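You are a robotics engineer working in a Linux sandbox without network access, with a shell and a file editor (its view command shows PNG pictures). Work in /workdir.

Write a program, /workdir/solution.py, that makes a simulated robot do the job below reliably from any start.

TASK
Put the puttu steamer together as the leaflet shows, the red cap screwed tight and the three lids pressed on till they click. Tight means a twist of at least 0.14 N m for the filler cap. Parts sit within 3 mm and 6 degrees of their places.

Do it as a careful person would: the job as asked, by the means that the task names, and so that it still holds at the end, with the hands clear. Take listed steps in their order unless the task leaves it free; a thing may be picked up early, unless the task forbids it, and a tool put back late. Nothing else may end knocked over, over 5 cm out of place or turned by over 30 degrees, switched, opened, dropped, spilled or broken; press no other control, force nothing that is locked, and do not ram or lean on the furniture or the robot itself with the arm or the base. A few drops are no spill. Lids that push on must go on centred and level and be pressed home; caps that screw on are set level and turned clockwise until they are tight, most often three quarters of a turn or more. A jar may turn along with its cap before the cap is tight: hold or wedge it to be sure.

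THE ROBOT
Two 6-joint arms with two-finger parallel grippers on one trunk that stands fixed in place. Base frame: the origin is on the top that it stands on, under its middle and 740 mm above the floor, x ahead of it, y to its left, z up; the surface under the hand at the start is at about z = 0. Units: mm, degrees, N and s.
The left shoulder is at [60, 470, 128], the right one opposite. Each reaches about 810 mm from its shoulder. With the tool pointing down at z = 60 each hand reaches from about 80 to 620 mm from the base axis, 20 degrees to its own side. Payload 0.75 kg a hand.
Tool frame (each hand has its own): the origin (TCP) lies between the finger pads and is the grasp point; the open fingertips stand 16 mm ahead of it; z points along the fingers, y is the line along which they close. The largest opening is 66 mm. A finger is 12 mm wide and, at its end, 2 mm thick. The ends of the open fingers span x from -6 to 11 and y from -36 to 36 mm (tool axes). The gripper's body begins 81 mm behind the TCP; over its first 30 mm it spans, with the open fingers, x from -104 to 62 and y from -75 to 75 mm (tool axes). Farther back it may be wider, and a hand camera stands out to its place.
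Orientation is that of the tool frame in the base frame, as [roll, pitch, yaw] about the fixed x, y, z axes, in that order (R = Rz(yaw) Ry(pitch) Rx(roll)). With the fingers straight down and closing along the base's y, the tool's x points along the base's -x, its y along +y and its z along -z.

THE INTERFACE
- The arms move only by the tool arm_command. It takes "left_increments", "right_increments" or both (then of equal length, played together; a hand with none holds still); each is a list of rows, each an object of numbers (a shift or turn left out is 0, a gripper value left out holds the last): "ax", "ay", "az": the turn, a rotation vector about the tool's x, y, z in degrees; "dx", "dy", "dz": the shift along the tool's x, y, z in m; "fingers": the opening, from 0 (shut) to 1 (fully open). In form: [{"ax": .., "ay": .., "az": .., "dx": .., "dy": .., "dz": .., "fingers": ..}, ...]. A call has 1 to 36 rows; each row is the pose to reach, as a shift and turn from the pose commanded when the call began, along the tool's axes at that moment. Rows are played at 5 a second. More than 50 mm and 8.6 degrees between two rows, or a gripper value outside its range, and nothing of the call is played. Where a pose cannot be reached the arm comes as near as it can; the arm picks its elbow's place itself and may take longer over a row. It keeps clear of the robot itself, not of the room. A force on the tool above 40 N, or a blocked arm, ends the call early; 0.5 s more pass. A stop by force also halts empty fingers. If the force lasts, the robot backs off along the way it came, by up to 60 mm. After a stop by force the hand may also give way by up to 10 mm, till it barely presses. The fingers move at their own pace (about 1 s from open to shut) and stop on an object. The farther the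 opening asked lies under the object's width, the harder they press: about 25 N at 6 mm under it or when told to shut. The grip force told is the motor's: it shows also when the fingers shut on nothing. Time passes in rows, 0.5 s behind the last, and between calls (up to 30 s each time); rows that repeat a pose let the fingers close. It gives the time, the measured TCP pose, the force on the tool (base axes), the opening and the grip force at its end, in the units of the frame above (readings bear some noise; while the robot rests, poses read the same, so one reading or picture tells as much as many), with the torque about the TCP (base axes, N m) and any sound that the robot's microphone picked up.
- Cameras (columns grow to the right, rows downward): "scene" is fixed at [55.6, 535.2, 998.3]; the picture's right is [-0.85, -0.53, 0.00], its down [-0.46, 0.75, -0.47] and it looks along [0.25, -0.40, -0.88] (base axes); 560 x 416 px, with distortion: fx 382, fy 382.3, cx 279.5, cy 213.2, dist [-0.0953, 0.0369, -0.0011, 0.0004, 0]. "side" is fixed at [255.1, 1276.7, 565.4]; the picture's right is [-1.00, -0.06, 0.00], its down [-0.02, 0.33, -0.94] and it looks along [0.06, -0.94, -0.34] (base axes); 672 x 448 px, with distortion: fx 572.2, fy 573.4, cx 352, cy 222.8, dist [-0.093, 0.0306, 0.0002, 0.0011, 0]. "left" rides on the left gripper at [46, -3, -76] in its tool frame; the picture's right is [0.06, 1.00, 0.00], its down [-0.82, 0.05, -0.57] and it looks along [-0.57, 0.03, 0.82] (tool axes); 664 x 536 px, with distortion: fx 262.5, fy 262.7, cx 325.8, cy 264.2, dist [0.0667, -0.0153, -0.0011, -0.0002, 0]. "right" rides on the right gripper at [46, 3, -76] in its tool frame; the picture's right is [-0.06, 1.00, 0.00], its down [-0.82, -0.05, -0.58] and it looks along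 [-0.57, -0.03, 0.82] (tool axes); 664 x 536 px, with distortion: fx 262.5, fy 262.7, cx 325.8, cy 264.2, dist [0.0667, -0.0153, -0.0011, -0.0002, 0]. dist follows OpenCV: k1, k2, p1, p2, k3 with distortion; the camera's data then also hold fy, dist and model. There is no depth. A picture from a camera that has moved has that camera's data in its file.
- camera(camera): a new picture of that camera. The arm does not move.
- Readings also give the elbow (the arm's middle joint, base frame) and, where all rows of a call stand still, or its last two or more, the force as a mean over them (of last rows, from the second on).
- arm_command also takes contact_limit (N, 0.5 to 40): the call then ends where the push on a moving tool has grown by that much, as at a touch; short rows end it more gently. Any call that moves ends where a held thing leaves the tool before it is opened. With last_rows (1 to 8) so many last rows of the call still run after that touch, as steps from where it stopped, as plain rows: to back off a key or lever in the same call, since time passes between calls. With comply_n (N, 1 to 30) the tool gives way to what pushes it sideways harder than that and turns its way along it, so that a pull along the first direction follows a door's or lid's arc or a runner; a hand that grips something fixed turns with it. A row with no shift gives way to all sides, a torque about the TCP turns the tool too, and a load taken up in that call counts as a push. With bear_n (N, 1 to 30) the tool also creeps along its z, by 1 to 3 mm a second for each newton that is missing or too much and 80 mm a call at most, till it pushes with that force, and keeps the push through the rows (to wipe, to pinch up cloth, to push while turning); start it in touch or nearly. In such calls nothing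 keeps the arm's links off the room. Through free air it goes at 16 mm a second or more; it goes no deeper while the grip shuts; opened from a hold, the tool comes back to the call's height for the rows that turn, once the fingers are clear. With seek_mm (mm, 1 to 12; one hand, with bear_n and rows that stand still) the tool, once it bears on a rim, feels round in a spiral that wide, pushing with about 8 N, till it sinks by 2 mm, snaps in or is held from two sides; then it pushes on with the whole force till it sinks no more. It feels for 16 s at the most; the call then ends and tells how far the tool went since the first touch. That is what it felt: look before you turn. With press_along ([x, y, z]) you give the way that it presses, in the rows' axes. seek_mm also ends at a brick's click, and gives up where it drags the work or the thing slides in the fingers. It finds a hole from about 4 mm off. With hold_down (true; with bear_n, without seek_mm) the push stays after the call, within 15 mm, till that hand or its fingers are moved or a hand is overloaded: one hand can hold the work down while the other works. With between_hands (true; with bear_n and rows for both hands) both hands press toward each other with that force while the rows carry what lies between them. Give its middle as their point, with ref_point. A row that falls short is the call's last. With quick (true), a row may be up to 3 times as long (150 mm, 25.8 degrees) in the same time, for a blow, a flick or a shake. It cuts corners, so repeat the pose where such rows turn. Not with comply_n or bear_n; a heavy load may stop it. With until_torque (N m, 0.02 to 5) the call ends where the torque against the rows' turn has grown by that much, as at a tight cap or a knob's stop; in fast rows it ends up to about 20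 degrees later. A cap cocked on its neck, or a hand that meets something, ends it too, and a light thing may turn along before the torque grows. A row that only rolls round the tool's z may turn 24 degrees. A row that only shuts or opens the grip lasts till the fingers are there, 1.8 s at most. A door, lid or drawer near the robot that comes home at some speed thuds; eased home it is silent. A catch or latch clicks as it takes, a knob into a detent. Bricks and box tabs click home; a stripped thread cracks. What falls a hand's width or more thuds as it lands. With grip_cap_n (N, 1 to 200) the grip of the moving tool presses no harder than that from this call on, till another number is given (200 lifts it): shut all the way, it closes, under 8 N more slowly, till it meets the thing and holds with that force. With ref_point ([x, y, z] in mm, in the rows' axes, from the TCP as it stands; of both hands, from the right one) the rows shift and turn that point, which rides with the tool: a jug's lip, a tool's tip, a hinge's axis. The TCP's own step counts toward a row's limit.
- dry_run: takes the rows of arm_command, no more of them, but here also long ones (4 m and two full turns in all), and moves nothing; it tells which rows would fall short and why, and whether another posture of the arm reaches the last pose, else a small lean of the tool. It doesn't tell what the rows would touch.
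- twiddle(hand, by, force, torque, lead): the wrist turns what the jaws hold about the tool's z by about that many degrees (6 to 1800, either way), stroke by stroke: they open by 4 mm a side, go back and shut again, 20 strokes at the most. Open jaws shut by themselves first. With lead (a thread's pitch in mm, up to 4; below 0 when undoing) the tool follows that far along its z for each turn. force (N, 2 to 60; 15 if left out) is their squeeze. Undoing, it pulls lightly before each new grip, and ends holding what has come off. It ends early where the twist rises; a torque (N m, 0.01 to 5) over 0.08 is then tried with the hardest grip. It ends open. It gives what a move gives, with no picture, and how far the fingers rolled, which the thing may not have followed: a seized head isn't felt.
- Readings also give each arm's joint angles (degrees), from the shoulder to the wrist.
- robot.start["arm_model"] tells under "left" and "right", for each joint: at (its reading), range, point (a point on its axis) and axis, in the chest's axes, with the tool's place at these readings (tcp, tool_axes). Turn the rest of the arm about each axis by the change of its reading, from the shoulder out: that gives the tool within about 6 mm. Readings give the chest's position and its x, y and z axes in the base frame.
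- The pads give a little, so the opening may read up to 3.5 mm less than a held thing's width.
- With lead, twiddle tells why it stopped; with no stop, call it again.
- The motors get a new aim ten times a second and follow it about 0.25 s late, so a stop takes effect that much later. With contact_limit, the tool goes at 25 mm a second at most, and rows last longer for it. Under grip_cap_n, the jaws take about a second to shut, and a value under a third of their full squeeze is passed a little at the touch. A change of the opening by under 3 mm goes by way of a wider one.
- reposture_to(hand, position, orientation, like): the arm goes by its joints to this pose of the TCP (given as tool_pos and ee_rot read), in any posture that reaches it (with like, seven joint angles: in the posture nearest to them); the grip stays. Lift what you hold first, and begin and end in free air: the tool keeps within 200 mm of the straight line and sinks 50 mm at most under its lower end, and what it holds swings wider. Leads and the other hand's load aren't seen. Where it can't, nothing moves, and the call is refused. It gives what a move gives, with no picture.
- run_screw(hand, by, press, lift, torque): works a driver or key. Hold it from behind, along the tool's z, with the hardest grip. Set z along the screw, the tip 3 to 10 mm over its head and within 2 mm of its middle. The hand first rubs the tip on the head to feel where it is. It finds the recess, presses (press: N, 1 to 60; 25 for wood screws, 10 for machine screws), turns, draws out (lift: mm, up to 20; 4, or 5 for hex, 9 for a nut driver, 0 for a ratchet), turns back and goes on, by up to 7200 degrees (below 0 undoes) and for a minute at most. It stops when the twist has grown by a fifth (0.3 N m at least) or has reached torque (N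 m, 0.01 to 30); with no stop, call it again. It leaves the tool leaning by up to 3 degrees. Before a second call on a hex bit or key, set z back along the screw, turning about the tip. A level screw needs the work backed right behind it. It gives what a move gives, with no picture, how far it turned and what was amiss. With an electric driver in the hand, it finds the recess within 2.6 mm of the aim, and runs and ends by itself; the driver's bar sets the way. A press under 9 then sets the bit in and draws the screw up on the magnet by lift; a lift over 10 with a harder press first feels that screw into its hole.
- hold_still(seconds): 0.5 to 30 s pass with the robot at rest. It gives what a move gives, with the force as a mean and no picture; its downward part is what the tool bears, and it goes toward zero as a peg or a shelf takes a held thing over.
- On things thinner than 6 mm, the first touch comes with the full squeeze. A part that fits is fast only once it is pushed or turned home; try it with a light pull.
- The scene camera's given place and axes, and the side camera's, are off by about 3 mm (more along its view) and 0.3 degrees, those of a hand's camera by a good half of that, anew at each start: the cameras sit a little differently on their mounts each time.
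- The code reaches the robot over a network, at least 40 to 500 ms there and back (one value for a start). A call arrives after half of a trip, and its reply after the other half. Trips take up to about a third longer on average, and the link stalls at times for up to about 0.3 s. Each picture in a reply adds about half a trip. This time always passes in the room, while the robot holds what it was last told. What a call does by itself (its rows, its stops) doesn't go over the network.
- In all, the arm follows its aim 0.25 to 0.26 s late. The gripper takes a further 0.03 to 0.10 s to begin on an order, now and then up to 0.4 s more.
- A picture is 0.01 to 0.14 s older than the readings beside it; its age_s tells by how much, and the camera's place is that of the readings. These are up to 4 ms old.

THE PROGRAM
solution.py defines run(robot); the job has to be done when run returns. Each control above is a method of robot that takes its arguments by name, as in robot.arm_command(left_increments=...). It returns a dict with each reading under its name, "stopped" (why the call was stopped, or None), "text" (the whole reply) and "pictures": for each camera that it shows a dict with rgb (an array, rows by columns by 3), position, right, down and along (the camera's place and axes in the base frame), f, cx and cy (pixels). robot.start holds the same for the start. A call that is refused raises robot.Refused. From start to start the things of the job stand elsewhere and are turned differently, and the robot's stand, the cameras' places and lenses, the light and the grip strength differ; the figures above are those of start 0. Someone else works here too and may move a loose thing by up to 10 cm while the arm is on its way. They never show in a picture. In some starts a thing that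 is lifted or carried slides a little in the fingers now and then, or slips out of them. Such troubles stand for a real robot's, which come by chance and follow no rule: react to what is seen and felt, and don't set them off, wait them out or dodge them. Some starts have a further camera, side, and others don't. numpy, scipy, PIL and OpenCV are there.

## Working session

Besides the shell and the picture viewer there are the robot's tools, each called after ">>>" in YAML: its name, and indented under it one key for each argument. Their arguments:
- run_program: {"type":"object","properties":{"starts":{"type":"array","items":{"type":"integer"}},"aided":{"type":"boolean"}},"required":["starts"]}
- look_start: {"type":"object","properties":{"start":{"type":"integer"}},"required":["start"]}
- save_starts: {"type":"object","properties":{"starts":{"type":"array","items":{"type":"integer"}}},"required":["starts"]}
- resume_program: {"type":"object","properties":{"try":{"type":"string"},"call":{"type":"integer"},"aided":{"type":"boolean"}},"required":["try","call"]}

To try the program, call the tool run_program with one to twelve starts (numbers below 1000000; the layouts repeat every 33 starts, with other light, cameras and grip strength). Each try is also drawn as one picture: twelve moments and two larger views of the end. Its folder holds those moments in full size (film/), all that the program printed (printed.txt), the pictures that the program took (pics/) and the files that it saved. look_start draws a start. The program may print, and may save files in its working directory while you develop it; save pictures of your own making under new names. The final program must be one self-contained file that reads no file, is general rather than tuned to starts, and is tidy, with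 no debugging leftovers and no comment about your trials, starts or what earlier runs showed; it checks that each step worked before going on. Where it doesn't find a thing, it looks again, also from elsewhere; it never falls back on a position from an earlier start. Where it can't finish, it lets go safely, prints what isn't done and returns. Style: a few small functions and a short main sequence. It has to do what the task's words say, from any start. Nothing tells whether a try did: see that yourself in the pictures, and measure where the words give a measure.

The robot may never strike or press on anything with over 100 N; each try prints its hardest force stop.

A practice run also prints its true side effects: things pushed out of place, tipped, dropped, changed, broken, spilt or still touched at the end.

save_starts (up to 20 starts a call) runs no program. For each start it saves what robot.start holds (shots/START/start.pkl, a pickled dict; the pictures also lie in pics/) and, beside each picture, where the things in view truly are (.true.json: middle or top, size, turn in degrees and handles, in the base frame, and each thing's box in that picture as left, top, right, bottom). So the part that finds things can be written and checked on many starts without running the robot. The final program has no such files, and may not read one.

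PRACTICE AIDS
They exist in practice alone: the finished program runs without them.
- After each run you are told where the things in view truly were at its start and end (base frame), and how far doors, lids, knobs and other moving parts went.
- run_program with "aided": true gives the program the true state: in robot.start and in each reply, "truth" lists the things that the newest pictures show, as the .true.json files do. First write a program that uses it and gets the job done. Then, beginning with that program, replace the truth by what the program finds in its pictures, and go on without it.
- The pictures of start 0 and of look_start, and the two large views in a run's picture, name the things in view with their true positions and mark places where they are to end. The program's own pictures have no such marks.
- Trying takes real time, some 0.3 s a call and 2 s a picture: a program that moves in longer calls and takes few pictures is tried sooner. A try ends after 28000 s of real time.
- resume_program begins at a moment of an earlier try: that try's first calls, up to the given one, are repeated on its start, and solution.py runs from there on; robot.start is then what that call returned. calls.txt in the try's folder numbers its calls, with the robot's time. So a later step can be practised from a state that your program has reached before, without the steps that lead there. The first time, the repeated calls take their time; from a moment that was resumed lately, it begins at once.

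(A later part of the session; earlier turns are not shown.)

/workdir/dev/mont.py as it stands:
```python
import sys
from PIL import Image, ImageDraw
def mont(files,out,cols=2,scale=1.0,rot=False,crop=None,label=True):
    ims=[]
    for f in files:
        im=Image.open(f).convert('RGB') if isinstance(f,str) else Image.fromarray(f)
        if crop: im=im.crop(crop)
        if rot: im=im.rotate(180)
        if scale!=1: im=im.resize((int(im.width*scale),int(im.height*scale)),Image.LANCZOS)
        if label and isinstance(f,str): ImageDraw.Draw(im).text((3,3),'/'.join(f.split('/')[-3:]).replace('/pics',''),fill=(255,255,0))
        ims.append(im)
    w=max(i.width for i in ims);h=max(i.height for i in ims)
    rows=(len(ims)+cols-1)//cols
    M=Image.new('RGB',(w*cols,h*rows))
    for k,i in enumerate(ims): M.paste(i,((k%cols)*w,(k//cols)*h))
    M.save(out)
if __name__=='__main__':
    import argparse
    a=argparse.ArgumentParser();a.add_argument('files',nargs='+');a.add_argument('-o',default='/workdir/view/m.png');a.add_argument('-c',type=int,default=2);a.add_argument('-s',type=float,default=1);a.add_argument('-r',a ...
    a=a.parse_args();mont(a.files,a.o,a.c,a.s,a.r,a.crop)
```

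>>> run_program:
  starts: [100,101,102,103,104,105,106,107,108,109,110,111]

```text
start 100: the program ran to its end; ended at 2952 s after 1360 calls; force stops 0; side effects: none; picture: runs/019_start100/film.png
truly, at the start (base frame, mm): puttu steamer middle [367.0, -94.0, 50.0], turned -93.0 degrees; puttu tube middle [448.0, 111.0, 75.0], turned -127.0 degrees; stemmed sieve middle [488.0, -525.0, 56.0], turned -42.0 degrees; coir grip middle [264.0, 215.0, 32.0], turned -5.0 degrees; puttu tube middle [468.0, 290.0, 75.0], turned 63.0 degrees; stemmed sieve middle [333.0, -470.0, 56.0], turned -175.0 degrees; coir grip middle [386.0, 385.0, 20.0], turned 81.0 degrees; puttu tube middle [367.0, 198.0, 75.0], turned -91.0 degrees; stemmed sieve middle [341.0, -559.0, 44.0], turned -42.0 degrees; coir grip middle [178.0, 50.0, 20.0], turned -131.0 degrees; filler cap middle [221.0, -317.0, 22.0], turned 11.0 degrees; vented lid middle [218.0, -396.0, 28.0], turned 146.0 degrees; vented lid middle [417.0, -422.0, 28.0], turned 78.0 degrees; vented lid middle [200.0, -219.0, 16.0], turned 109.0 degrees; tube board middle [372.0, 205.0, 6.0], turned -90.0 degrees; sieve board middle [371.0, -392.0, 6.0], turned -90.0 degrees
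truly, at the end (base frame, mm): puttu steamer middle [366.0, -95.0, 50.0], turned -93.0 degrees; puttu tube middle [337.0, -139.0, 145.0], turned 127.0 degrees; stemmed sieve middle [343.0, -48.0, 144.0], turned 28.0 degrees; coir grip middle [418.0, -99.0, 138.0], turned 62.0 degrees; puttu tube middle [418.0, -98.0, 145.0], turned 61.0 degrees; stemmed sieve middle [338.0, -138.0, 144.0], turned -124.0 degrees; coir grip middle [342.0, -48.0, 138.0], turned 87.0 degrees; puttu tube middle [342.0, -49.0, 145.0], turned -115.0 degrees; stemmed sieve middle [418.0, -99.0, 144.0], turned 21.0 degrees; coir grip middle [337.0, -138.0, 138.0], turned -154.0 degrees; filler cap middle [366.0, -95.0, 92.0], turned 8.0 degrees; vented lid middle [128.0, -352.0, 17.0], turned 100.0 degrees; vented lid middle [342.0, -49.0, 211.0], turned 124.0 degrees; vented lid middle [418.0, -98.0, 211.0], turned 97.0 degrees; sieve board middle [371.0, -392.0, 6.0], turned -90.0 degrees; tube board middle [372.0, 205.0, 6.0], turned -90.0 degrees
Looking again: a part has slipped from the fingers
Looking again: the tube is not where it was
Looking again: no lid can be brought to its place
Looking again: no lid can be brought to its place
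Looking again: no lid can be brought to its place
Looking again: the lid was missed
Looking again: no lid can be brought to its place
Looking again: no lid can be brought to its place
Looking again: no lid can be brought to its place
Looking again: no lid can be brought to its place
Looking again: no lid can be brought to its place
Looking again: no lid can be brought to its place
Looking again: no lid can be brought to its place
Looking again: no lid can be brought to its place
Looking again: the tube is not where it was
Looking again: no lid can be brought to its place
Looking again: no lid can be brought to its place
Looking again: no lid can be brought to its place
Looking again: no lid can be brought to its place
Looking again: no lid can be brought to its place
Not done: 1 x lid

start 101: the program ran to its end; ended at 1156 s after 575 calls; force stops 0; side effects: none; picture: runs/019_start101/film.png
truly, at the start (base frame, mm): puttu steamer middle [397.0, 52.0, 50.0], turned -90.0 degrees; puttu tube middle [434.0, 253.0, 75.0], turned -45.0 degrees; stemmed sieve middle [469.0, -119.0, 56.0], turned -84.0 degrees; coir grip middle [319.0, 334.0, 32.0], turned 162.0 degrees; puttu tube middle [141.0, 69.0, 28.0], turned -33.0 degrees; stemmed sieve middle [610.0, -264.0, 13.0], turned 97.0 degrees; coir grip middle [472.0, 430.0, 32.0], turned -11.0 degrees; puttu tube middle [213.0, 281.0, 75.0], turned 35.0 degrees; stemmed sieve middle [396.0, -218.0, 56.0], turned 47.0 degrees; coir grip middle [314.0, 532.0, 20.0], turned -147.0 degrees; filler cap middle [229.0, -77.0, 10.0], turned -81.0 degrees; vented lid middle [322.0, -405.0, 23.0], turned -16.0 degrees; vented lid middle [275.0, -160.0, 28.0], turned 8.0 degrees; vented lid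 middle [170.0, -162.0, 16.0], turned -168.0 degrees; tube board middle [357.0, 349.0, 6.0], turned -90.0 degrees; sieve board middle [372.0, -245.0, 6.0], turned -90.0 degrees
truly, at the end (base frame, mm): puttu steamer middle [388.0, 59.0, 50.0], turned -94.0 degrees; puttu tube middle [440.0, 56.0, 145.0], turned -57.0 degrees; stemmed sieve middle [359.0, 16.0, 144.0], turned -87.0 degrees; coir grip middle [440.0, 56.0, 138.0], turned 54.0 degrees; puttu tube middle [365.0, 106.0, 145.0], turned -29.0 degrees; stemmed sieve middle [441.0, 57.0, 144.0], turned -107.0 degrees; coir grip middle [360.0, 15.0, 138.0], turned -69.0 degrees; puttu tube middle [359.0, 16.0, 145.0], turned 22.0 degrees; coir grip middle [365.0, 106.0, 138.0], turned 92.0 degrees; filler cap middle [388.0, 59.0, 92.0], turned -39.0 degrees; vented lid middle [359.0, 16.0, 211.0], turned 122.0 degrees; vented lid middle [440.0, 56.0, 211.0], turned 39.0 degrees; vented lid middle [365.0, 106.0, 211.0], turned -141.0 degrees; tube board middle [357.0, 349.0, 6.0], turned -90.0 degrees; sieve board middle [372.0, -245.0, 6.0], turned -90.0 degrees
The steamer is put together.

start 102: the program ran to its end; ended at 1093 s after 552 calls; force stops 0; side effects: none; picture: runs/019_start102/film.png
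truly, at the start (base frame, mm): puttu steamer middle [322.0, -45.0, 50.0], turned -90.0 degrees; puttu tube middle [438.0, 543.0, 28.0], turned -58.0 degrees; stemmed sieve middle [390.0, -238.0, 56.0], turned 89.0 degrees; coir grip middle [204.0, 412.0, 29.0], turned 52.0 degrees; puttu tube middle [37.0, 249.0, 28.0], turned 84.0 degrees; stemmed sieve middle [220.0, -238.0, 56.0], turned -149.0 degrees; coir grip middle [157.0, 127.0, 28.0], turned 33.0 degrees; puttu tube middle [402.0, 273.0, 75.0], turned 149.0 degrees; stemmed sieve middle [207.0, -435.0, 56.0], turned -14.0 degrees; coir grip middle [154.0, -41.0, 20.0], turned -176.0 degrees; filler cap middle [171.0, -329.0, 22.0], turned 10.0 degrees; vented lid middle [440.0, -357.0, 28.0], turned -159.0 degrees; vented lid middle [438.0, -466.0, 28.0], turned 96.0 degrees; vented lid middle [305.0, -500.0, 25.0], turned 105.0 degrees; sieve board middle [322.0, -345.0, 6.0], turned -90.0 degrees; tube board middle [322.0, 255.0, 6.0], turned -90.0 degrees
truly, at the end (base frame, mm): puttu steamer middle [319.0, -50.0, 50.0], turned -91.0 degrees; puttu tube middle [294.0, -5.0, 145.0], turned -43.0 degrees; stemmed sieve middle [294.0, -6.0, 144.0], turned 104.0 degrees; coir grip middle [294.0, -4.0, 138.0], turned -153.0 degrees; puttu tube middle [371.0, -52.0, 145.0], turned -78.0 degrees; stemmed sieve middle [370.0, -52.0, 144.0], turned -106.0 degrees; coir grip middle [292.0, -96.0, 138.0], turned -40.0 degrees; puttu tube middle [292.0, -95.0, 145.0], turned 108.0 degrees; stemmed sieve middle [292.0, -96.0, 144.0], turned 139.0 degrees; coir grip middle [372.0, -51.0, 138.0], turned 168.0 degrees; filler cap middle [319.0, -50.0, 92.0], turned 9.0 degrees; vented lid middle [371.0, -52.0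, 211.0], turned -131.0 degrees; vented lid middle [294.0, -5.0, 211.0], turned 153.0 degrees; vented lid middle [292.0, -95.0, 211.0], turned -107.0 degrees; sieve board middle [322.0, -345.0, 6.0], turned -90.0 degrees; tube board middle [322.0, 255.0, 6.0], turned -90.0 degrees
Looking again: the cap is not where it was
The steamer is put together.

start 103: the program ran to its end; ended at 1076 s after 524 calls; force stops 0; side effects: none; picture: runs/019_start103/film.png
truly, at the start (base frame, mm): puttu steamer middle [355.0, -28.0, 50.0], turned -95.0 degrees; puttu tube middle [472.0, 367.0, 75.0], turned -85.0 degrees; stemmed sieve middle [451.0, -334.0, 56.0], turned -55.0 degrees; coir grip middle [219.0, 387.0, 32.0], turned 164.0 degrees; puttu tube middle [488.0, 271.0, 75.0], turned 92.0 degrees; stemmed sieve middle [256.0, -454.0, 56.0], turned 27.0 degrees; coir grip middle [163.0, 183.0, 20.0], turned 145.0 degrees; puttu tube middle [285.0, 273.0, 75.0], turned 44.0 degrees; stemmed sieve middle [593.0, -361.0, 13.0], turned 99.0 degrees; coir grip middle [420.0, 459.0, 20.0], turned 21.0 degrees; filler cap middle [227.0, -396.0, 22.0], turned 98.0 degrees; vented lid middle [215.0, -284.0, 28.0], turned -178.0 degrees; vented lid middle [541.0, -442.0, 23.0], turned -100.0 degrees; vented lid middle [417.0, -460.0, 28.0], turned 83.0 degrees; tube board middle [363.0, 281.0, 6.0], turned -91.0 degrees; steamer leaflet middle [643.0, 51.0, 133.0], turned -89.0 degrees
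truly, at the end (base frame, mm): puttu steamer middle [350.0, -34.0, 50.0], turned -97.0 degrees; puttu tube middle [402.0, -40.0, 145.0], turned -132.0 degrees; stemmed sieve middle [330.0, 15.0, 144.0], turned -2.0 degrees; coir grip middle [329.0, 15.0, 138.0], turned 7.0 degrees; puttu tube middle [319.0, -76.0, 145.0], turned 45.0 degrees; stemmed sieve middle [402.0, -41.0, 144.0], turned -27.0 degrees; coir grip middle [319.0, -76.0, 138.0], turned 118.0 degrees; puttu tube middle [329.0, 14.0, 145.0], turned 28.0 degrees; stemmed sieve middle [320.0, -75.0, 144.0], turned -146.0 degrees; coir grip middle [402.0, -39.0, 138.0], turned 71.0 degrees; filler cap middle [350.0, -34.0, 92.0], turned -112.0 degrees; vented lid middle [319.0, -76.0, 211.0], turned 104.0 degrees; vented lid middle [329.0, 14.0, 211.0], turned -41.0 degrees; vented lid middle [402.0, -40.0, 211.0], turned 117.0 degrees; sieve board middle [362.0, -339.0, 6.0], turned -87.0 degrees; tube board middle [363.0, 281.0, 6.0], turned -91.0 degrees
The steamer is put together.

start 104: the program ran to its end; ended at 961 s after 485 calls; force stops 0; side effects: none; picture: runs/019_start104/film.png
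truly, at the start (base frame, mm): puttu steamer middle [375.0, -41.0, 50.0], turned -93.0 degrees; puttu tube middle [449.0, 313.0, 75.0], turned -142.0 degrees; stemmed sieve middle [473.0, -535.0, 44.0], turned 177.0 degrees; coir grip middle [357.0, 355.0, 32.0], turned 170.0 degrees; puttu tube middle [73.0, 275.0, 28.0], turned 89.0 degrees; stemmed sieve middle [335.0, -348.0, 56.0], turned 52.0 degrees; coir grip middle [320.0, 177.0, 32.0], turned -9.0 degrees; puttu tube middle [479.0, 211.0, 75.0], turned -133.0 degrees; stemmed sieve middle [420.0, -268.0, 56.0], turned -35.0 degrees; coir grip middle [219.0, 328.0, 32.0], turned 162.0 degrees; filler cap middle [217.0, -30.0, 10.0], turned -61.0 degrees; vented lid middle [514.0, -324.0, 28.0], turned 94.0 degrees; vented lid middle [192.0, -372.0, 22.0], turned 97.0 degrees; vented lid middle [388.0, -528.0, 16.0], turned -49.0 degrees; tube board middle [367.0, 269.0, 6.0], turned -91.0 degrees; sieve board middle [372.0, -345.0, 6.0], turned -90.0 degrees
truly, at the end (base frame, mm): puttu steamer middle [371.0, -49.0, 50.0], turned -98.0 degrees; puttu tube middle [339.0, -90.0, 145.0], turned 170.0 degrees; stemmed sieve middle [422.0, -57.0, 144.0], turned -135.0 degrees; coir grip middle [422.0, -57.0, 138.0], turned 28.0 degrees; puttu tube middle [352.0, -1.0, 145.0], turned 151.0 degrees; stemmed sieve middle [338.0, -91.0, 144.0], turned 90.0 degrees; coir grip middle [339.0, -91.0, 138.0], turned -9.0 degrees; puttu tube middle [423.0, -57.0, 145.0], turned 179.0 degrees; stemmed sieve middle [353.0, 0.0, 144.0], turned 7.0 degrees; coir grip middle [352.0, -2.0, 138.0], turned 24.0 degrees; filler cap middle [371.0, -49.0, 92.0], turned -96.0 degrees; vented lid middle [352.0, -1.0, 211.0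], turned 137.0 degrees; vented lid middle [339.0, -90.0, 211.0], turned 14.0 degrees; vented lid middle [423.0, -57.0, 211.0], turned -18.0 degrees; sieve board middle [372.0, -345.0, 6.0], turned -90.0 degrees; tube board middle [367.0, 269.0, 6.0], turned -91.0 degrees
The steamer is put together.

start 105: the program ran to its end; ended at 1097 s after 499 calls; force stops 0; side effects: none; picture: runs/019_start105/film.png
truly, at the start (base frame, mm): puttu steamer middle [321.0, -30.0, 50.0], turned -89.0 degrees; puttu tube middle [18.0, 277.0, 28.0], turned -170.0 degrees; stemmed sieve middle [441.0, -432.0, 56.0], turned -93.0 degrees; coir grip middle [272.0, 401.0, 32.0], turned -109.0 degrees; puttu tube middle [193.0, 171.0, 75.0], turned -55.0 degrees; stemmed sieve middle [458.0, -325.0, 56.0], turned -52.0 degrees; coir grip middle [438.0, 364.0, 32.0], turned -103.0 degrees; puttu tube middle [184.0, 385.0, 75.0], turned 163.0 degrees; stemmed sieve middle [429.0, -532.0, 44.0], turned 100.0 degrees; coir grip middle [145.0, 49.0, 20.0], turned 101.0 degrees; filler cap middle [216.0, -380.0, 22.0], turned 136.0 degrees; vented lid middle [145.0, -44.0, 16.0], turned -81.0 degrees; vented lid middle [275.0, -516.0, 22.0], turned -129.0 degrees; vented lid middle [150.0, -201.0, 22.0], turned -118.0 degrees; tube board middle [306.0, 274.0, 6.0], turned -94.0 degrees; sieve board middle [322.0, -345.0, 6.0], turned -90.0 degrees
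truly, at the end (base frame, mm): puttu steamer middle [316.0, -31.0, 50.0], turned -91.0 degrees; puttu tube middle [291.0, 14.0, 145.0], turned 118.0 degrees; stemmed sieve middle [368.0, -33.0, 144.0], turned -39.0 degrees; coir grip middle [291.0, 14.0, 138.0], turned 107.0 degrees; puttu tube middle [368.0, -32.0, 145.0], turned -57.0 degrees; stemmed sieve middle [291.0, 15.0, 144.0], turned -16.0 degrees; coir grip middle [368.0, -32.0, 138.0], turned -174.0 degrees; puttu tube middle [290.0, -76.0, 145.0], turned -108.0 degrees; stemmed sieve middle [289.0, -77.0, 144.0], turned 170.0 degrees; coir grip middle [289.0, -76.0, 138.0], turned 78.0 degrees; filler cap middle [316.0, -31.0, 92.0], turned -179.0 degrees; vented lid middle [291.0, 14.0, 211.0], turned -63.0 degrees; vented lid middle [290.0, -76.0, 211.0], turned -38.0 degrees; vented lid middle [368.0, -32.0, 211.0], turned 156.0 degrees; sieve board middle [322.0, -345.0, 6.0], turned -90.0 degrees; tube board middle [306.0, 274.0, 6.0], turned -94.0 degrees
The steamer is put together.

start 106: the program ran to its end; ended at 1146 s after 588 calls; force stops 0; side effects: none; picture: runs/019_start106/film.png
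truly, at the start (base frame, mm): puttu steamer middle [383.0, -45.0, 50.0], turned -95.0 degrees; puttu tube middle [440.0, 156.0, 75.0], turned -61.0 degrees; stemmed sieve middle [352.0, -243.0, 56.0], turned -13.0 degrees; coir grip middle [546.0, 369.0, 27.0], turned 180.0 degrees; puttu tube middle [518.0, 290.0, 75.0], turned -167.0 degrees; stemmed sieve middle [274.0, -384.0, 56.0], turned -153.0 degrees; coir grip middle [361.0, 326.0, 32.0], turned -143.0 degrees; puttu tube middle [230.0, 52.0, 63.0], turned 87.0 degrees; stemmed sieve middle [347.0, -520.0, 44.0], turned 27.0 degrees; coir grip middle [231.0, 186.0, 32.0], turned 175.0 degrees; filler cap middle [224.0, -118.0, 10.0], turned 69.0 degrees; vented lid middle [370.0, -379.0, 28.0], turned 58.0 degrees; vented lid middle [543.0, -361.0, 22.0], turned 16.0 degrees; vented lid middle [238.0, -257.0, 28.0], turned 153.0 degrees; tube board middle [372.0, 255.0, 6.0], turned -90.0 degrees; sieve board middle [365.0, -353.0, 6.0], turned -92.0 degrees
truly, at the end (base frame, mm): puttu steamer middle [377.0, -55.0, 50.0], turned -97.0 degrees; puttu tube middle [356.0, -7.0, 145.0], turned -79.0 degrees; stemmed sieve middle [357.0, -6.0, 144.0], turned 87.0 degrees; coir grip middle [428.0, -61.0, 138.0], turned 119.0 degrees; puttu tube middle [428.0, -62.0, 145.0], turned 139.0 degrees; stemmed sieve middle [345.0, -97.0, 144.0], turned -47.0 degrees; coir grip middle [357.0, -7.0, 138.0], turned 156.0 degrees; puttu tube middle [345.0, -97.0, 145.0], turned 71.0 degrees; stemmed sieve middle [429.0, -62.0, 144.0], turned 135.0 degrees; coir grip middle [346.0, -97.0, 138.0], turned 149.0 degrees; filler cap middle [377.0, -55.0, 92.0], turned 65.0 degrees; vented lid middle [428.0, -62.0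, 211.0], turned 41.0 degrees; vented lid middle [356.0, -7.0, 211.0], turned 68.0 degrees; vented lid middle [345.0, -97.0, 211.0], turned 157.0 degrees; sieve board middle [365.0, -353.0, 6.0], turned -92.0 degrees; tube board middle [372.0, 255.0, 6.0], turned -90.0 degrees
Looking again: the sieve does not go on
The steamer is put together.

start 107: the program ran to its end; ended at 1254 s after 556 calls; force stops 0; side effects: none; picture: runs/019_start107/film.png
truly, at the start (base frame, mm): puttu steamer middle [372.0, 5.0, 50.0], turned -90.0 degrees; puttu tube middle [363.0, 375.0, 75.0], turned 117.0 degrees; stemmed sieve middle [512.0, -281.0, 56.0], turned -170.0 degrees; coir grip middle [310.0, 486.0, 20.0], turned 88.0 degrees; puttu tube middle [387.0, 201.0, 75.0], turned -99.0 degrees; stemmed sieve middle [415.0, -246.0, 56.0], turned 14.0 degrees; coir grip middle [207.0, 382.0, 32.0], turned 55.0 degrees; puttu tube middle [221.0, 91.0, 63.0], turned -16.0 degrees; stemmed sieve middle [500.0, -455.0, 44.0], turned 28.0 degrees; coir grip middle [466.0, 222.0, 32.0], turned -1.0 degrees; filler cap middle [501.0, -358.0, 22.0], turned -24.0 degrees; vented lid middle [349.0, -440.0, 25.0], turned 90.0 degrees; vented lid middle [172.0, -312.0, 16.0], turned -166.0 degrees; vented lid middle [266.0, -350.0, 28.0], turned -154.0 degrees; tube board middle [358.0, 302.0, 6.0], turned -89.0 degrees; sieve board middle [361.0, -287.0, 6.0], turned -90.0 degrees
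truly, at the end (base frame, mm): puttu steamer middle [366.0, 16.0, 50.0], turned -94.0 degrees; puttu tube middle [343.0, 62.0, 145.0], turned 85.0 degrees; stemmed sieve middle [343.0, 63.0, 144.0], turned -168.0 degrees; coir grip middle [417.0, 13.0, 138.0], turned -79.0 degrees; puttu tube middle [418.0, 12.0, 145.0], turned -122.0 degrees; stemmed sieve middle [417.0, 12.0, 144.0], turned 12.0 degrees; coir grip middle [343.0, 62.0, 138.0], turned 160.0 degrees; puttu tube middle [337.0, -27.0, 145.0], turned -30.0 degrees; stemmed sieve middle [336.0, -28.0, 144.0], turned 95.0 degrees; coir grip middle [336.0, -26.0, 138.0], turned -29.0 degrees; filler cap middle [366.0, 16.0, 92.0], turned -4.0 degrees; vented lid middle [343.0, 62.0, 211.0], turned -106.0 degrees; vented lid middle [337.0, -27.0, 211.0], turned 71.0 degrees; vented lid middle [418.0, 12.0, 211.0], turned -15.0 degrees; tube board middle [358.0, 302.0, 6.0], turned -89.0 degrees; sieve board middle [361.0, -287.0, 6.0], turned -90.0 degrees
Looking again: the cap is not where it was
The steamer is put together.

start 108: the program ran to its end; ended at 970 s after 517 calls; force stops 0; side effects: none; picture: runs/019_start108/film.png
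truly, at the start (base frame, mm): puttu steamer middle [315.0, -88.0, 50.0], turned -91.0 degrees; puttu tube middle [357.0, 395.0, 63.0], turned -1.0 degrees; stemmed sieve middle [301.0, -307.0, 56.0], turned 7.0 degrees; coir grip middle [236.0, 389.0, 20.0], turned 38.0 degrees; puttu tube middle [380.0, 286.0, 75.0], turned -41.0 degrees; stemmed sieve middle [391.0, -578.0, 44.0], turned -131.0 degrees; coir grip middle [318.0, 179.0, 32.0], turned -95.0 degrees; puttu tube middle [139.0, 81.0, 63.0], turned -135.0 degrees; stemmed sieve middle [399.0, -347.0, 56.0], turned 112.0 degrees; coir grip middle [487.0, 199.0, 29.0], turned -17.0 degrees; filler cap middle [176.0, -327.0, 22.0], turned -4.0 degrees; vented lid middle [116.0, -133.0, 16.0], turned -143.0 degrees; vented lid middle [204.0, -430.0, 28.0], turned 81.0 degrees; vented lid middle [490.0, -496.0, 24.0], turned 4.0 degrees; tube board middle [322.0, 205.0, 6.0], turned -90.0 degrees; steamer leaflet middle [592.0, -95.0, 133.0], turned -90.0 degrees
truly, at the end (base frame, mm): puttu steamer middle [313.0, -91.0, 50.0], turned -91.0 degrees; puttu tube middle [288.0, -45.0, 145.0], turned -60.0 degrees; stemmed sieve middle [287.0, -136.0, 144.0], turned 33.0 degrees; coir grip middle [288.0, -45.0, 138.0], turned -128.0 degrees; puttu tube middle [366.0, -91.0, 145.0], turned -90.0 degrees; stemmed sieve middle [288.0, -45.0, 144.0], turned -53.0 degrees; coir grip middle [287.0, -134.0, 138.0], turned -94.0 degrees; puttu tube middle [287.0, -135.0, 145.0], turned -155.0 degrees; stemmed sieve middle [365.0, -92.0, 144.0], turned 145.0 degrees; coir grip middle [366.0, -92.0, 138.0], turned -46.0 degrees; filler cap middle [313.0, -91.0, 92.0], turned -16.0 degrees; vented lid middle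 [366.0, -91.0, 211.0], turned -174.0 degrees; vented lid middle [287.0, -135.0, 211.0], turned 25.0 degrees; vented lid middle [288.0, -45.0, 211.0], turned 64.0 degrees; sieve board middle [322.0, -395.0, 6.0], turned -90.0 degrees; tube board middle [322.0, 205.0, 6.0], turned -90.0 degrees
The steamer is put together.

start 109: the program ran to its end; ended at 1035 s after 487 calls; force stops 0; side effects: none; picture: runs/019_start109/film.png
truly, at the start (base frame, mm): puttu steamer middle [312.0, 7.0, 50.0], turned -89.0 degrees; puttu tube middle [395.0, 490.0, 63.0], turned 29.0 degrees; stemmed sieve middle [142.0, -197.0, 44.0], turned 91.0 degrees; coir grip middle [497.0, 420.0, 27.0], turned -130.0 degrees; puttu tube middle [303.0, 432.0, 75.0], turned -117.0 degrees; stemmed sieve middle [137.0, -354.0, 44.0], turned 59.0 degrees; coir grip middle [454.0, 308.0, 32.0], turned -166.0 degrees; puttu tube middle [255.0, 316.0, 75.0], turned -162.0 degrees; stemmed sieve middle [128.0, -265.0, 44.0], turned 102.0 degrees; coir grip middle [295.0, 217.0, 32.0], turned 134.0 degrees; filler cap middle [346.0, -196.0, 22.0], turned 112.0 degrees; vented lid middle [457.0, -399.0, 28.0], turned 10.0 degrees; vented lid middle [438.0, -287.0, 28.0], turned -33.0 degrees; vented lid middle [260.0, -395.0, 28.0], turned -76.0 degrees; tube board middle [322.0, 305.0, 6.0], turned -90.0 degrees; sieve board middle [322.0, -295.0, 6.0], turned -90.0 degrees
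truly, at the end (base frame, mm): puttu steamer middle [307.0, 9.0, 50.0], turned -92.0 degrees; puttu tube middle [280.0, -35.0, 145.0], turned -31.0 degrees; stemmed sieve middle [359.0, 8.0, 144.0], turned 109.0 degrees; coir grip middle [280.0, -36.0, 138.0], turned 155.0 degrees; puttu tube middle [283.0, 55.0, 145.0], turned -167.0 degrees; stemmed sieve middle [280.0, -36.0, 144.0], turned -63.0 degrees; coir grip middle [359.0, 7.0, 138.0], turned 152.0 degrees; puttu tube middle [359.0, 7.0, 145.0], turned -153.0 degrees; stemmed sieve middle [283.0, 56.0, 144.0], turned -150.0 degrees; coir grip middle [282.0, 56.0, 138.0], turned 124.0 degrees; filler cap middle [307.0, 9.0, 92.0], turned 134.0 degrees; vented lid middle [359.0, 7.0, 211.0], turned 29.0 degrees; vented lid middle [283.0, 55.0, 211.0], turned -28.0 degrees; vented lid middle [280.0, -35.0, 211.0], turned 72.0 degrees; tube board middle [322.0, 305.0, 6.0], turned -90.0 degrees; sieve board middle [322.0, -295.0, 6.0], turned -90.0 degrees
The steamer is put together.

start 110: the program ran to its end; ended at 1242 s after 655 calls; force stops 0; side effects: none; picture: runs/019_start110/film.png
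truly, at the start (base frame, mm): puttu steamer middle [317.0, -96.0, 50.0], turned -94.0 degrees; puttu tube middle [611.0, 192.0, 28.0], turned -31.0 degrees; stemmed sieve middle [139.0, -338.0, 44.0], turned -31.0 degrees; coir grip middle [243.0, 376.0, 27.0], turned -85.0 degrees; puttu tube middle [403.0, 121.0, 75.0], turned -17.0 degrees; stemmed sieve middle [256.0, -320.0, 56.0], turned 169.0 degrees; coir grip middle [426.0, 305.0, 32.0], turned 95.0 degrees; puttu tube middle [173.0, 172.0, 75.0], turned 152.0 degrees; stemmed sieve middle [444.0, -573.0, 44.0], turned 154.0 degrees; coir grip middle [238.0, 283.0, 32.0], turned -173.0 degrees; filler cap middle [366.0, -573.0, 10.0], turned 124.0 degrees; vented lid middle [283.0, -471.0, 28.0], turned 122.0 degrees; vented lid middle [113.0, -225.0, 16.0], turned 53.0 degrees; vented lid middle [410.0, -483.0, 28.0], turned 156.0 degrees; tube board middle [320.0, 208.0, 6.0], turned -91.0 degrees; sieve board middle [322.0, -395.0, 6.0], turned -90.0 degrees
truly, at the end (base frame, mm): puttu steamer middle [315.0, -98.0, 50.0], turned -95.0 degrees; puttu tube middle [366.0, -103.0, 145.0], turned -120.0 degrees; stemmed sieve middle [286.0, -141.0, 144.0], turned -106.0 degrees; coir grip middle [367.0, -102.0, 138.0], turned -37.0 degrees; puttu tube middle [292.0, -51.0, 145.0], turned -37.0 degrees; stemmed sieve middle [367.0, -103.0, 144.0], turned -125.0 degrees; coir grip middle [285.0, -141.0, 138.0], turned 62.0 degrees; puttu tube middle [285.0, -141.0, 145.0], turned 128.0 degrees; stemmed sieve middle [293.0, -50.0, 144.0], turned -126.0 degrees; coir grip middle [292.0, -50.0, 138.0], turned 75.0 degrees; filler cap middle [315.0, -98.0, 92.0], turned -147.0 degrees; vented lid middle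 [285.0, -141.0, 211.0], turned -180.0 degrees; vented lid middle [366.0, -103.0, 211.0], turned 112.0 degrees; vented lid middle [292.0, -51.0, 211.0], turned -146.0 degrees; sieve board middle [322.0, -395.0, 6.0], turned -90.0 degrees; tube board middle [320.0, 208.0, 6.0], turned -91.0 degrees
Looking again: the coir grip does not go on
The steamer is put together.

start 111: the program ran to its end; ended at 1185 s after 587 calls; force stops 0; side effects: none; picture: runs/019_start111/film.png
truly, at the start (base frame, mm): puttu steamer middle [400.0, -75.0, 50.0], turned -86.0 degrees; puttu tube middle [363.0, 119.0, 75.0], turned 174.0 degrees; stemmed sieve middle [176.0, -248.0, 44.0], turned 7.0 degrees; coir grip middle [417.0, 418.0, 20.0], turned -33.0 degrees; puttu tube middle [295.0, 310.0, 75.0], turned -78.0 degrees; stemmed sieve middle [499.0, -411.0, 56.0], turned -69.0 degrees; coir grip middle [216.0, 251.0, 32.0], turned 6.0 degrees; puttu tube middle [668.0, 247.0, 28.0], turned -97.0 degrees; stemmed sieve middle [277.0, -418.0, 56.0], turned 87.0 degrees; coir grip middle [270.0, 129.0, 32.0], turned 60.0 degrees; filler cap middle [183.0, -118.0, 10.0], turned 7.0 degrees; vented lid middle [326.0, -501.0, 28.0], turned -10.0 degrees; vented lid middle [539.0, -495.0, 24.0], turned 152.0 degrees; vented lid middle [226.0, -343.0, 28.0], turned 172.0 degrees; tube board middle [361.0, 230.0, 6.0], turned -87.0 degrees; steamer leaflet middle [642.0, -95.0, 133.0], turned -90.0 degrees
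truly, at the end (base frame, mm): puttu steamer middle [398.0, -79.0, 50.0], turned -86.0 degrees; puttu tube middle [375.0, -125.0, 145.0], turned 167.0 degrees; coir grip middle [369.0, -36.0, 138.0], turned 161.0 degrees; puttu tube middle [450.0, -76.0, 145.0], turned 5.0 degrees; stemmed sieve middle [369.0, -35.0, 144.0], turned -28.0 degrees; coir grip middle [450.0, -77.0, 138.0], turned -40.0 degrees; puttu tube middle [369.0, -36.0, 145.0], turned -87.0 degrees; stemmed sieve middle [374.0, -126.0, 144.0], turned 135.0 degrees; coir grip middle [375.0, -125.0, 138.0], turned 34.0 degrees; filler cap middle [398.0, -79.0, 92.0], turned -13.0 degrees; vented lid middle [450.0, -76.0, 211.0], turned -38.0 degrees; vented lid middle [369.0, -36.0, 211.0], turned -154.0 degrees; vented lid middle [375.0, -125.0, 211.0], turned 176.0 degrees; sieve board middle [372.0, -395.0, 6.0], turned -90.0 degrees; tube board middle [362.0, 230.0, 6.0], turned -87.0 degrees
Looking again: the coir grip is not where it was
The steamer is put together.
```

```bash
cd /workdir; cp solution.py bak/solution_run019.py; cp -r src bak/src_run019; ls runs/019_start100 | head; cat runs/019_start100/printed.txt | head -30; wc -l runs/019_start100/calls.txt; sed -n 1,5p runs/019_start100/calls.txt | cut -c1-250; grep -n -i "slip\|thud\|left the\|stopp" runs/019_start100/calls.txt | cut -c1-250 | head
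```

```text
calls.txt
film
film.png
pics
printed.txt
solution.py
Looking again: a part has slipped from the fingers
Looking again: the tube is not where it was
Looking again: no lid can be brought to its place
Looking again: no lid can be brought to its place
Looking again: no lid can be brought to its place
Looking again: the lid was missed
Looking again: no lid can be brought to its place
Looking again: no lid can be brought to its place
Looking again: no lid can be brought to its place
Looking again: no lid can be brought to its place
Looking again: no lid can be brought to its place
Looking again: no lid can be brought to its place
Looking again: no lid can be brought to its place
Looking again: no lid can be brought to its place
Looking again: the tube is not where it was
Looking again: no lid can be brought to its place
Looking again: no lid can be brought to its place
Looking again: no lid can be brought to its place
Looking again: no lid can be brought to its place
Looking again: no lid can be brought to its place
Not done: 1 x lid
1360 runs/019_start100/calls.txt
1 1.0 s arm_command
2 5.0 s arm_command
3 5.9 s arm_command
4 10.0 s arm_command
5 15.2 s arm_command
```

View /workdir/runs/019_start100/film.png

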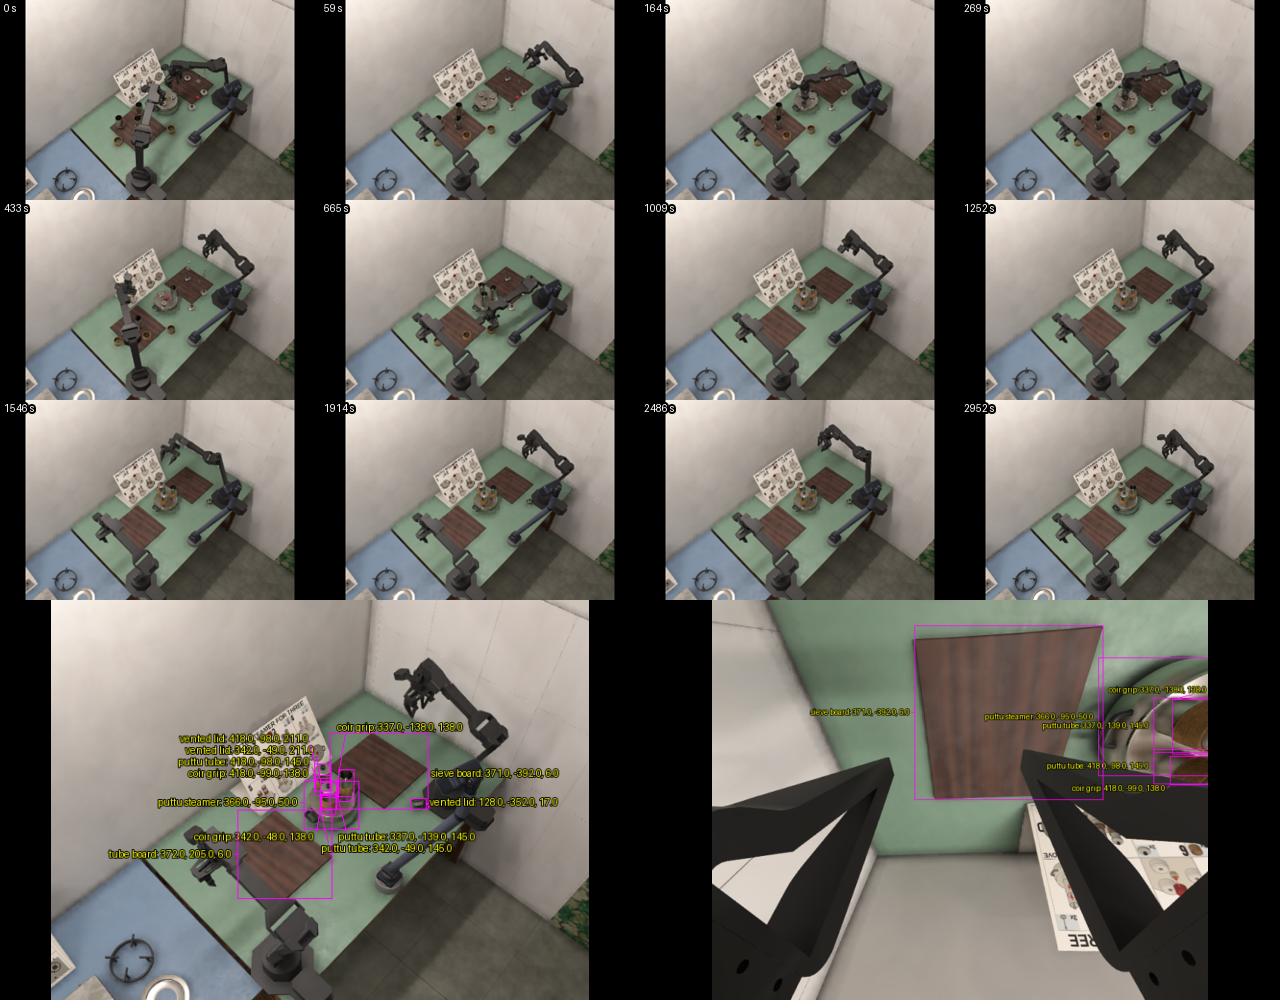

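```bash
cd /workdir; cat dev/t7.py; cat dev/off.py; cat dev/harness.py; cat dev/drop2.py; ls runs/019_start100/pics | wc -l; ls runs/019_start100/pics | sed -n '1,6p'; ls runs/019_start100/film
```

```text
# coverage of dropped parts
from off import *
lib.dbg=lambda *a:None
g=np.random.default_rng(int(sys.argv[1]));lib.plan=lambda b,p,s,st:(take(b,p),)
def take(b,p): return min(taking(b,a,gr,p,p.pose).min() for a in b.arms for gr in grips(p.shape) if abs(gr.lean)<p.tilt+75*DEG)
class Done(Exception): pass
def tr(*a): raise Done
b=state(*[('017_start49',291),('017_start39',455)][int(sys.argv[1])]);b.travel=tr
for sh,rest in [(CAP,0),(CAP,2),(CAP,3),(TUBE,0),(TUBE,1),(SIEVE,0),(SIEVE,1),(COIR,0),(COIR,2),(LID,0),(LID,3),(LID,4)]:
    n=0;bad=[];shv=0
    while n<50:
        side=1 if sh in(TUBE,COIR) else -1
        xy=np.array([g.uniform(200,520),side*g.uniform(50,450)])+g.normal(size=2)*70
        p=sh.resting(b.ground(np.array([[*xy,0]]))[0],sh.rests[rest],g.uniform(0,7))
        if p.middle[2]>80 or b.distances(part_spheres(p)[:,:3]+3*UP).min()<0: continue
        n+=1;b.parts.append(p);c=take(b,p)
        if c>20:
            try:
                if np.sin(p.tilt)>.9: shove(b,p,None,c)
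                if c>500: bad.append(tuple(int(x) for x in p.middle[:2]))
            except Done: shv+=1
        b.parts.remove(p)
    print(sh.name,sh.rests[rest][0],'shoved',shv,'bad',len(bad),bad[:7],flush=True)
import pickle,sys,time
sys.path.insert(0,'/workdir/dev')
from lib import *
import lib
from mont import mont
np.set_printoptions(precision=2,suppress=True,linewidth=200)
class Fake:
    def __init__(s,start): s.start=start
def load(run):
    log=pickle.load(open('/workdir/runs/'+run+'/log.pkl','rb'))
    rb=Fake(log[0][2]);arms={s:Arm(rb,s) for s in('left','right')}
    views=[];note=None;T={}
    import glob,os
    files=sorted([f for f in glob.glob('/workdir/runs/'+run+'/pics/*.png') if not os.path.basename(f).startswith('000_')],key=lambda f:int(os.path.basename(f).split('_')[0]))
    for f,(n,k,r) in zip(files,[e for e in log if e[0]=='camera']):
        p=r['pictures'][k['camera']];r['file']=f
        if p['rgb'] is None: p['rgb']=cv2.imread(f)[...,::-1].copy()
    for i,(n,k,r) in enumerate(log):
        if n=='note': note=r; continue
        if 'left_tool_pos' in r:
            for a in arms.values(): a.read(r)
        if n=='camera' and k['camera'] in arms:
            v=View(arms[k['camera']],r['pictures'][k['camera']]);v.note=note;v.i=i;v.truth=r.get('truth');views.append(v);note=None
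        for t in r.get('truth') or []: T[(t['name'],tuple(t['centre']))]=t
    return log,list(arms.values()),views,list(T.values())
def dots(im,uv,col=(255,0,255),s=1,r=10):
    for u,v in np.reshape(uv,(-1,2)):
        if 0<=u<im.shape[1]/s and 0<=v<im.shape[0]/s: cv2.circle(im,(int(round(((u+.5)*s-.5)*16)),int(round(((v+.5)*s-.5)*16))),r,col,-1,cv2.LINE_AA,4)
KIND={'puttu steamer':POT,'puttu tube':TUBE,'stemmed sieve':SIEVE,'coir grip':COIR,'filler cap':CAP,'vented lid':LID}
def frame_from_boards(B,T):
    tb=sorted([t['centre'][:2] for t in T if 'board' in t['name']],key=lambda c:c[1]);mb=B[np.argsort(B[:,1])][:,:2]
    tb=np.array(tb)
    if len(tb)!=2: return np.eye(4)
    a=np.arctan2(*(mb[1]-mb[0])[::-1])-np.arctan2(*(tb[1]-tb[0])[::-1])
    return shift(*mb.mean(0))@turn('z',a)@shift(*-tb.mean(0))
def true_parts(T,F=np.eye(4)):
    out=[]
    for t in T:
        if t['name'] in KIND:
            s=KIND[t['name']];p=Part(s,F@shift(*t['centre'])@turn('z',t['yaw']*DEG)@shift(z=-s.height/2));p.t=t;out.append(p)
    return out
def crop(view,parts,others=(),size=300,pad=12,centre=None,raw=False):
    P=[outline(p,view,[o for o in others if o is not p])[0] for p in parts];uv=view.project(np.concatenate(P))
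    if len(uv)<5: return np.zeros((size,size,3),np.uint8)
    c=(uv.min(0)+uv.max(0))/2;h=np.ptp(uv,axis=0).max()/2+pad;s=size/2/h
    M=np.array([[s,0,size/2-s*c[0]],[0,s,size/2-s*c[1]]]);im=cv2.warpAffine(view.rgb,M,(size,size),flags=cv2.INTER_CUBIC)
    im=(255*(im/255.)**.75).astype(np.uint8)
    if not raw: dots(im,uv*s+M[:,2])
    return im
def calibrated(run):
    import os
    log,arms,views,T=load(run)
    V=[v for v in views if v.note and v.note[0]=='survey'] or views[:20]
    f='/workdir/runs/'+run+'/cal.pkl'
    if os.path.exists(f):
        E,B=pickle.load(open(f,'rb'))
        for a,e in zip(arms,E): a.errors=e
        for v in V: v.tints()
    else:
        B=calibrate(arms,V[:20]);pickle.dump(([a.errors for a in arms],B),open(f,'wb'))
    for v in views: v.place()
    return log,arms,views,T,V,B
SHAPES={s.name:s for s in KIND.values()}
class Run:
    def __init__(s,name):
        import glob
        s.dir=(glob.glob('/workdir/runs/'+name) or glob.glob('/workdir/runs/'+name+'*'))[0]
        s.log=pickle.load(open(s.dir+'/log.pkl','rb'));s.fits=pickle.load(open(s.dir+'/fits.pkl','rb'))
        s.calls=[e for e in s.log if e[0]!='note'];rb=Fake(s.calls[0][2]);s.arms={k:Arm(rb,k) for k in('left','right')}
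        for f in s.fits: s.arms[f['side']].errors=f['errors']
        import os
        files=sorted([f for f in glob.glob(s.dir+'/pics/*.png') if not os.path.basename(f).startswith('000_')],key=lambda f:int(os.path.basename(f).split('_')[0]))
        s.files=dict(zip([i for i,e in enumerate(s.calls) if e[0]=='camera'],files));s.cache={}
    def view(s,call):
        if call not in s.cache:
            n,k,r=s.calls[call];a=s.arms[k['camera']]
            a.read(next(e[2] for e in s.calls[call::-1] if 'left_tool_pos' in e[2]))
            p=dict(r['pictures'][k['camera']],rgb=cv2.imread(s.files[call])[...,::-1].copy())
            v=View(a,p);v.call=call;v.truth=r.get('truth');s.cache[call]=v
        return s.cache[call]
    def item(s,f):
        v=copy.copy(s.view(f['call']));v.carried=[Part(SHAPES[n],p) for n,p in f['carried']] if f['kind']!='held' else []
        p=Part(SHAPES[f['shape']],f['pose'])
        o=[Part(SHAPES[n],q) for n,q in f['others']]
        return v,p,[q for q in o if norm(q.middle-p.middle)<220 and not(q.shape is p.shape and norm(q.middle-p.middle)<25)]
    def show(s,call,kind=None,size=330,raw=False):
        out=[]
        for f in s.fits:
            if f['call']==call and kind in(None,f['kind']):
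                v,p,o=s.item(f);im=crop(v,[p],o,size,raw=raw);cv2.putText(im,'%d %s %.2f'%(call,f['kind'],f['score']),(3,14),0,.45,(255,255,0));out.append(im)
        return out
COL=[(220,0,0),(0,150,0),(0,0,220),(200,130,0),(150,0,150),(0,150,150),(90,90,90),(255,100,150)]
def plot(sets,title='',size=300,line=False):
    im=np.full((size,size,3),255,np.uint8);A=np.concatenate([np.c_[x,y] for x,y in sets]);A=A[np.isfinite(A).all(1)]
    lo,hi=np.percentile(A,.5,0),np.percentile(A,99.5,0);lo,hi=lo-.05*(hi-lo)-1e-9,hi+.05*(hi-lo)
    f=lambda p:np.int32(np.clip((np.nan_to_num(p)-lo)/(hi-lo)*[size,-size]+[0,size],-5,size+5))
    o=f(np.zeros(2));cv2.line(im,(int(o[0]),0),(int(o[0]),size),(200,)*3);cv2.line(im,(0,int(o[1])),(size,int(o[1])),(200,)*3)
    for k,(x,y) in enumerate(sets):
        P=f(np.c_[x,y])
        if line: cv2.polylines(im,[P],False,COL[k%8])
        for p in P: cv2.circle(im,tuple(map(int,p)),1,COL[k%8],-1)
    cv2.putText(im,'%s x%.2f..%.2f'%(title,lo[0],hi[0]),(2,12),0,.4,(0,0,0));cv2.putText(im,'y%.2f..%.2f'%(lo[1],hi[1]),(2,26),0,.4,(0,0,0));cv2.rectangle(im,(0,0),(size-1,size-1),(0,0,0))
    return im
def state(run,call):
    class U(pickle.Unpickler):
        def persistent_load(s,i): return SHAPES[i[6:]] if i.startswith('shape') else None
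    return U(open('/workdir/runs/%s/state_%d.pkl'%(run,call),'rb')).load()
def fmt(x):
    if isinstance(x,Part): return '%s@%s t%.0f'%(x.shape.name,x.middle.round(),x.tilt/DEG)
    if isinstance(x,np.ndarray): return str(x.round(1))
    if isinstance(x,float): return '%.2f'%x
    return str(x)
lib.dbg=lambda *a:print(*map(fmt,a))

# ================= dev harness =================
import pickle as _pk, time as _tm, traceback as _tb, os as _os
_REC=None
class Rec:
    def __init__(s, robot): s._r=robot; s.start=robot.start; s.Refused=robot.Refused; s.log=[('start',{},robot.start)]; s.truth={}; s.n=0; s.clock=0; s.fits=[]; s._t(robot.start)
    def _t(s,r):
        if r.get('truth'): s.last_truth=r['truth']
        s.clock=r.get('clock',s.clock)
    def __getattr__(s,name):
        def call(**k):
            s.n+=1
            r=getattr(s._r,name)(**k); s._t(r)
            s.log.append((name,k,dict(r,pictures={c:dict(p,rgb=None) for c,p in r.get('pictures',{}).items()})))
            if r.get('stopped') or 'out of reach' in r.get('text','') or 'heard' in r.get('text',''): dbg('EVENT',r['text'])
            return r
        return call
    def note(s,*a): s.log.append(('note',{},a))
    def save(s):
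        _pk.dump(s.log,open('log.pkl','wb')); _pk.dump(s.fits,open('fits.pkl','wb'))
_View_init=View.__init__
def _vi(s,*a): _View_init(s,*a); s.call=_REC.n
View.__init__=_vi
def dbg(*a):
    out=[]
    for x in a:
        if isinstance(x,View): out.append('v%d'%x.call)
        elif isinstance(x,Part): out.append('%s@%s t%.0f'%(x.shape.name,x.middle.round(1),np.arccos(min(1,x.pose[2,2]))/DEG))
        elif isinstance(x,np.ndarray) and x.shape==(6,): out.append(str((x/[1,1,1,DEG,DEG,DEG]).round(1)))
        elif isinstance(x,np.ndarray): out.append(str(x.round(1)))
        elif isinstance(x,float): out.append('%.2f'%x)
        elif isinstance(x,str) and '\n' in x: out.append(' | '.join(l for l in x.split('\n') if not l.startswith(('left_','right_','chest','clock','head','right joints','left joints')))[:300])
        else: out.append(str(x))
    if len(a)>2 and isinstance(a[1],View) and isinstance(a[2],Part):
        v=a[1]; _REC.fits.append(dict(kind=a[0],call=v.call,shape=a[2].shape.name,pose=a[2].pose.copy(),score=a[3],side=v.arm.side,errors=v.arm.errors.copy(),carried=[(p.shape.name,p.pose.copy()) for p in v.carried],
            others=[(p.shape.name,p.pose.copy()) for p in _BENCH[0].parts] if _BENCH else []))
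    with open('dbg.txt','a') as f: f.write('%d %.0fs '%(_REC.n,_REC.clock)+' '.join(out)+'\n')
_BENCH=[]
_Bench_init=Bench.__init__
def _bi(s,*a): _Bench_init(s,*a); _BENCH[:]=[s]
Bench.__init__=_bi
np.set_printoptions(precision=2,suppress=True,linewidth=200)
def run(robot):
    global _REC
    rec=_REC=Rec(robot)
    try: globals().get('experiment',main_run)(rec)
    except BaseException: print(_tb.format_exc()[-200:]); dbg(_tb.format_exc())
    finally: rec.save(); import resource; dbg('CPU',_tm.process_time(),'MB',resource.getrusage(0).ru_maxrss//1024)
class _P(_pk.Pickler):
    def persistent_id(s,o):
        if isinstance(o,Shape): return 'shape:'+o.name
        if isinstance(o,Rec): return 'robot'
        if isinstance(o,View): return 'view'
    def reducer_override(s,o):
        if isinstance(o,type) and o.__name__ in('Bench','Arm','Part','Seat','Load'): return eval,('__import__("lib").'+o.__name__,)
        return NotImplemented
_dbg=dbg
def dbg(*a):
    _dbg(*a)
    if isinstance(a[0],str) and a[0].startswith(('== TROUBLE','== shove','== settle')) and _BENCH:
        try: _P(open('state_%d.pkl'%_REC.n,'wb')).dump(_BENCH[0])
        except Exception as e: _dbg('nostate',repr(e))
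_TR=[];_dbg2=dbg
class _Stop(BaseException): pass
def dbg(*a):
    _dbg2(*a)
    if isinstance(a[0],str) and a[0].startswith('== TROUBLE'):
        _TR.append(a[1])
        if len(_TR)>=4 and len(set(_TR[-4:]))==1: raise _Stop()

# ---- dev only: lets parts fall toppled on purpose, to exercise the recovery
import random as _rnd
_R=_rnd.Random();_plan={};_pick=pick
def pick(bench,arm,part,grip):
    if not _plan:
        _R.seed(int(abs(bench.arms[0].errors[0])*1e9));_plan.update({LID:_R.randrange(2),COIR:_R.randrange(3),_R.choice([CAP,TUBE]):0})
    _pick(bench,arm,part,grip)
    if part.shape in _plan and arm.load and part.tilt<.6:
        _plan[part.shape]-=1
        if _plan[part.shape]==-1:
            c=[]
            for _ in range(1500):
                t=shift(_R.uniform(200,450),np.sign(arm.shoulder[1])*_R.uniform(100,400),_R.uniform(70,150))@leaning(_R.uniform(0,7),_R.choice([-1,1])*_R.uniform(40,100)*DEG)
                q=arm.solve(t);p=Part(part.shape,t@arm.load.pose)
                if within_limits(q,10*DEG) and p.tilt>85*DEG and bench.gaps(arm,q[None],riding_spheres(arm)).min()>15: c.append((p.middle[2]-p.tilt/DEG*_R.uniform(0,1),q))
            if c:
                bench.travel(arm,min(c,key=lambda x:x[0])[1]);dbg('== DROP',Part(part.shape,arm.tool@arm.load.pose))
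                arm.fingers(arm.load.width+7);arm.fingers(0)
1026
000_left.json
000_left.png
000_right.json
000_right.png
000_scene.json
000_scene.png
00_0s.png
01_59s.png
02_164s.png
03_269s.png
04_433s.png
05_665s.png
06_1009s.png
07_1252s.png
08_1546s.png
09_1914s.png
10_2486s.png
11_2952s.png
```

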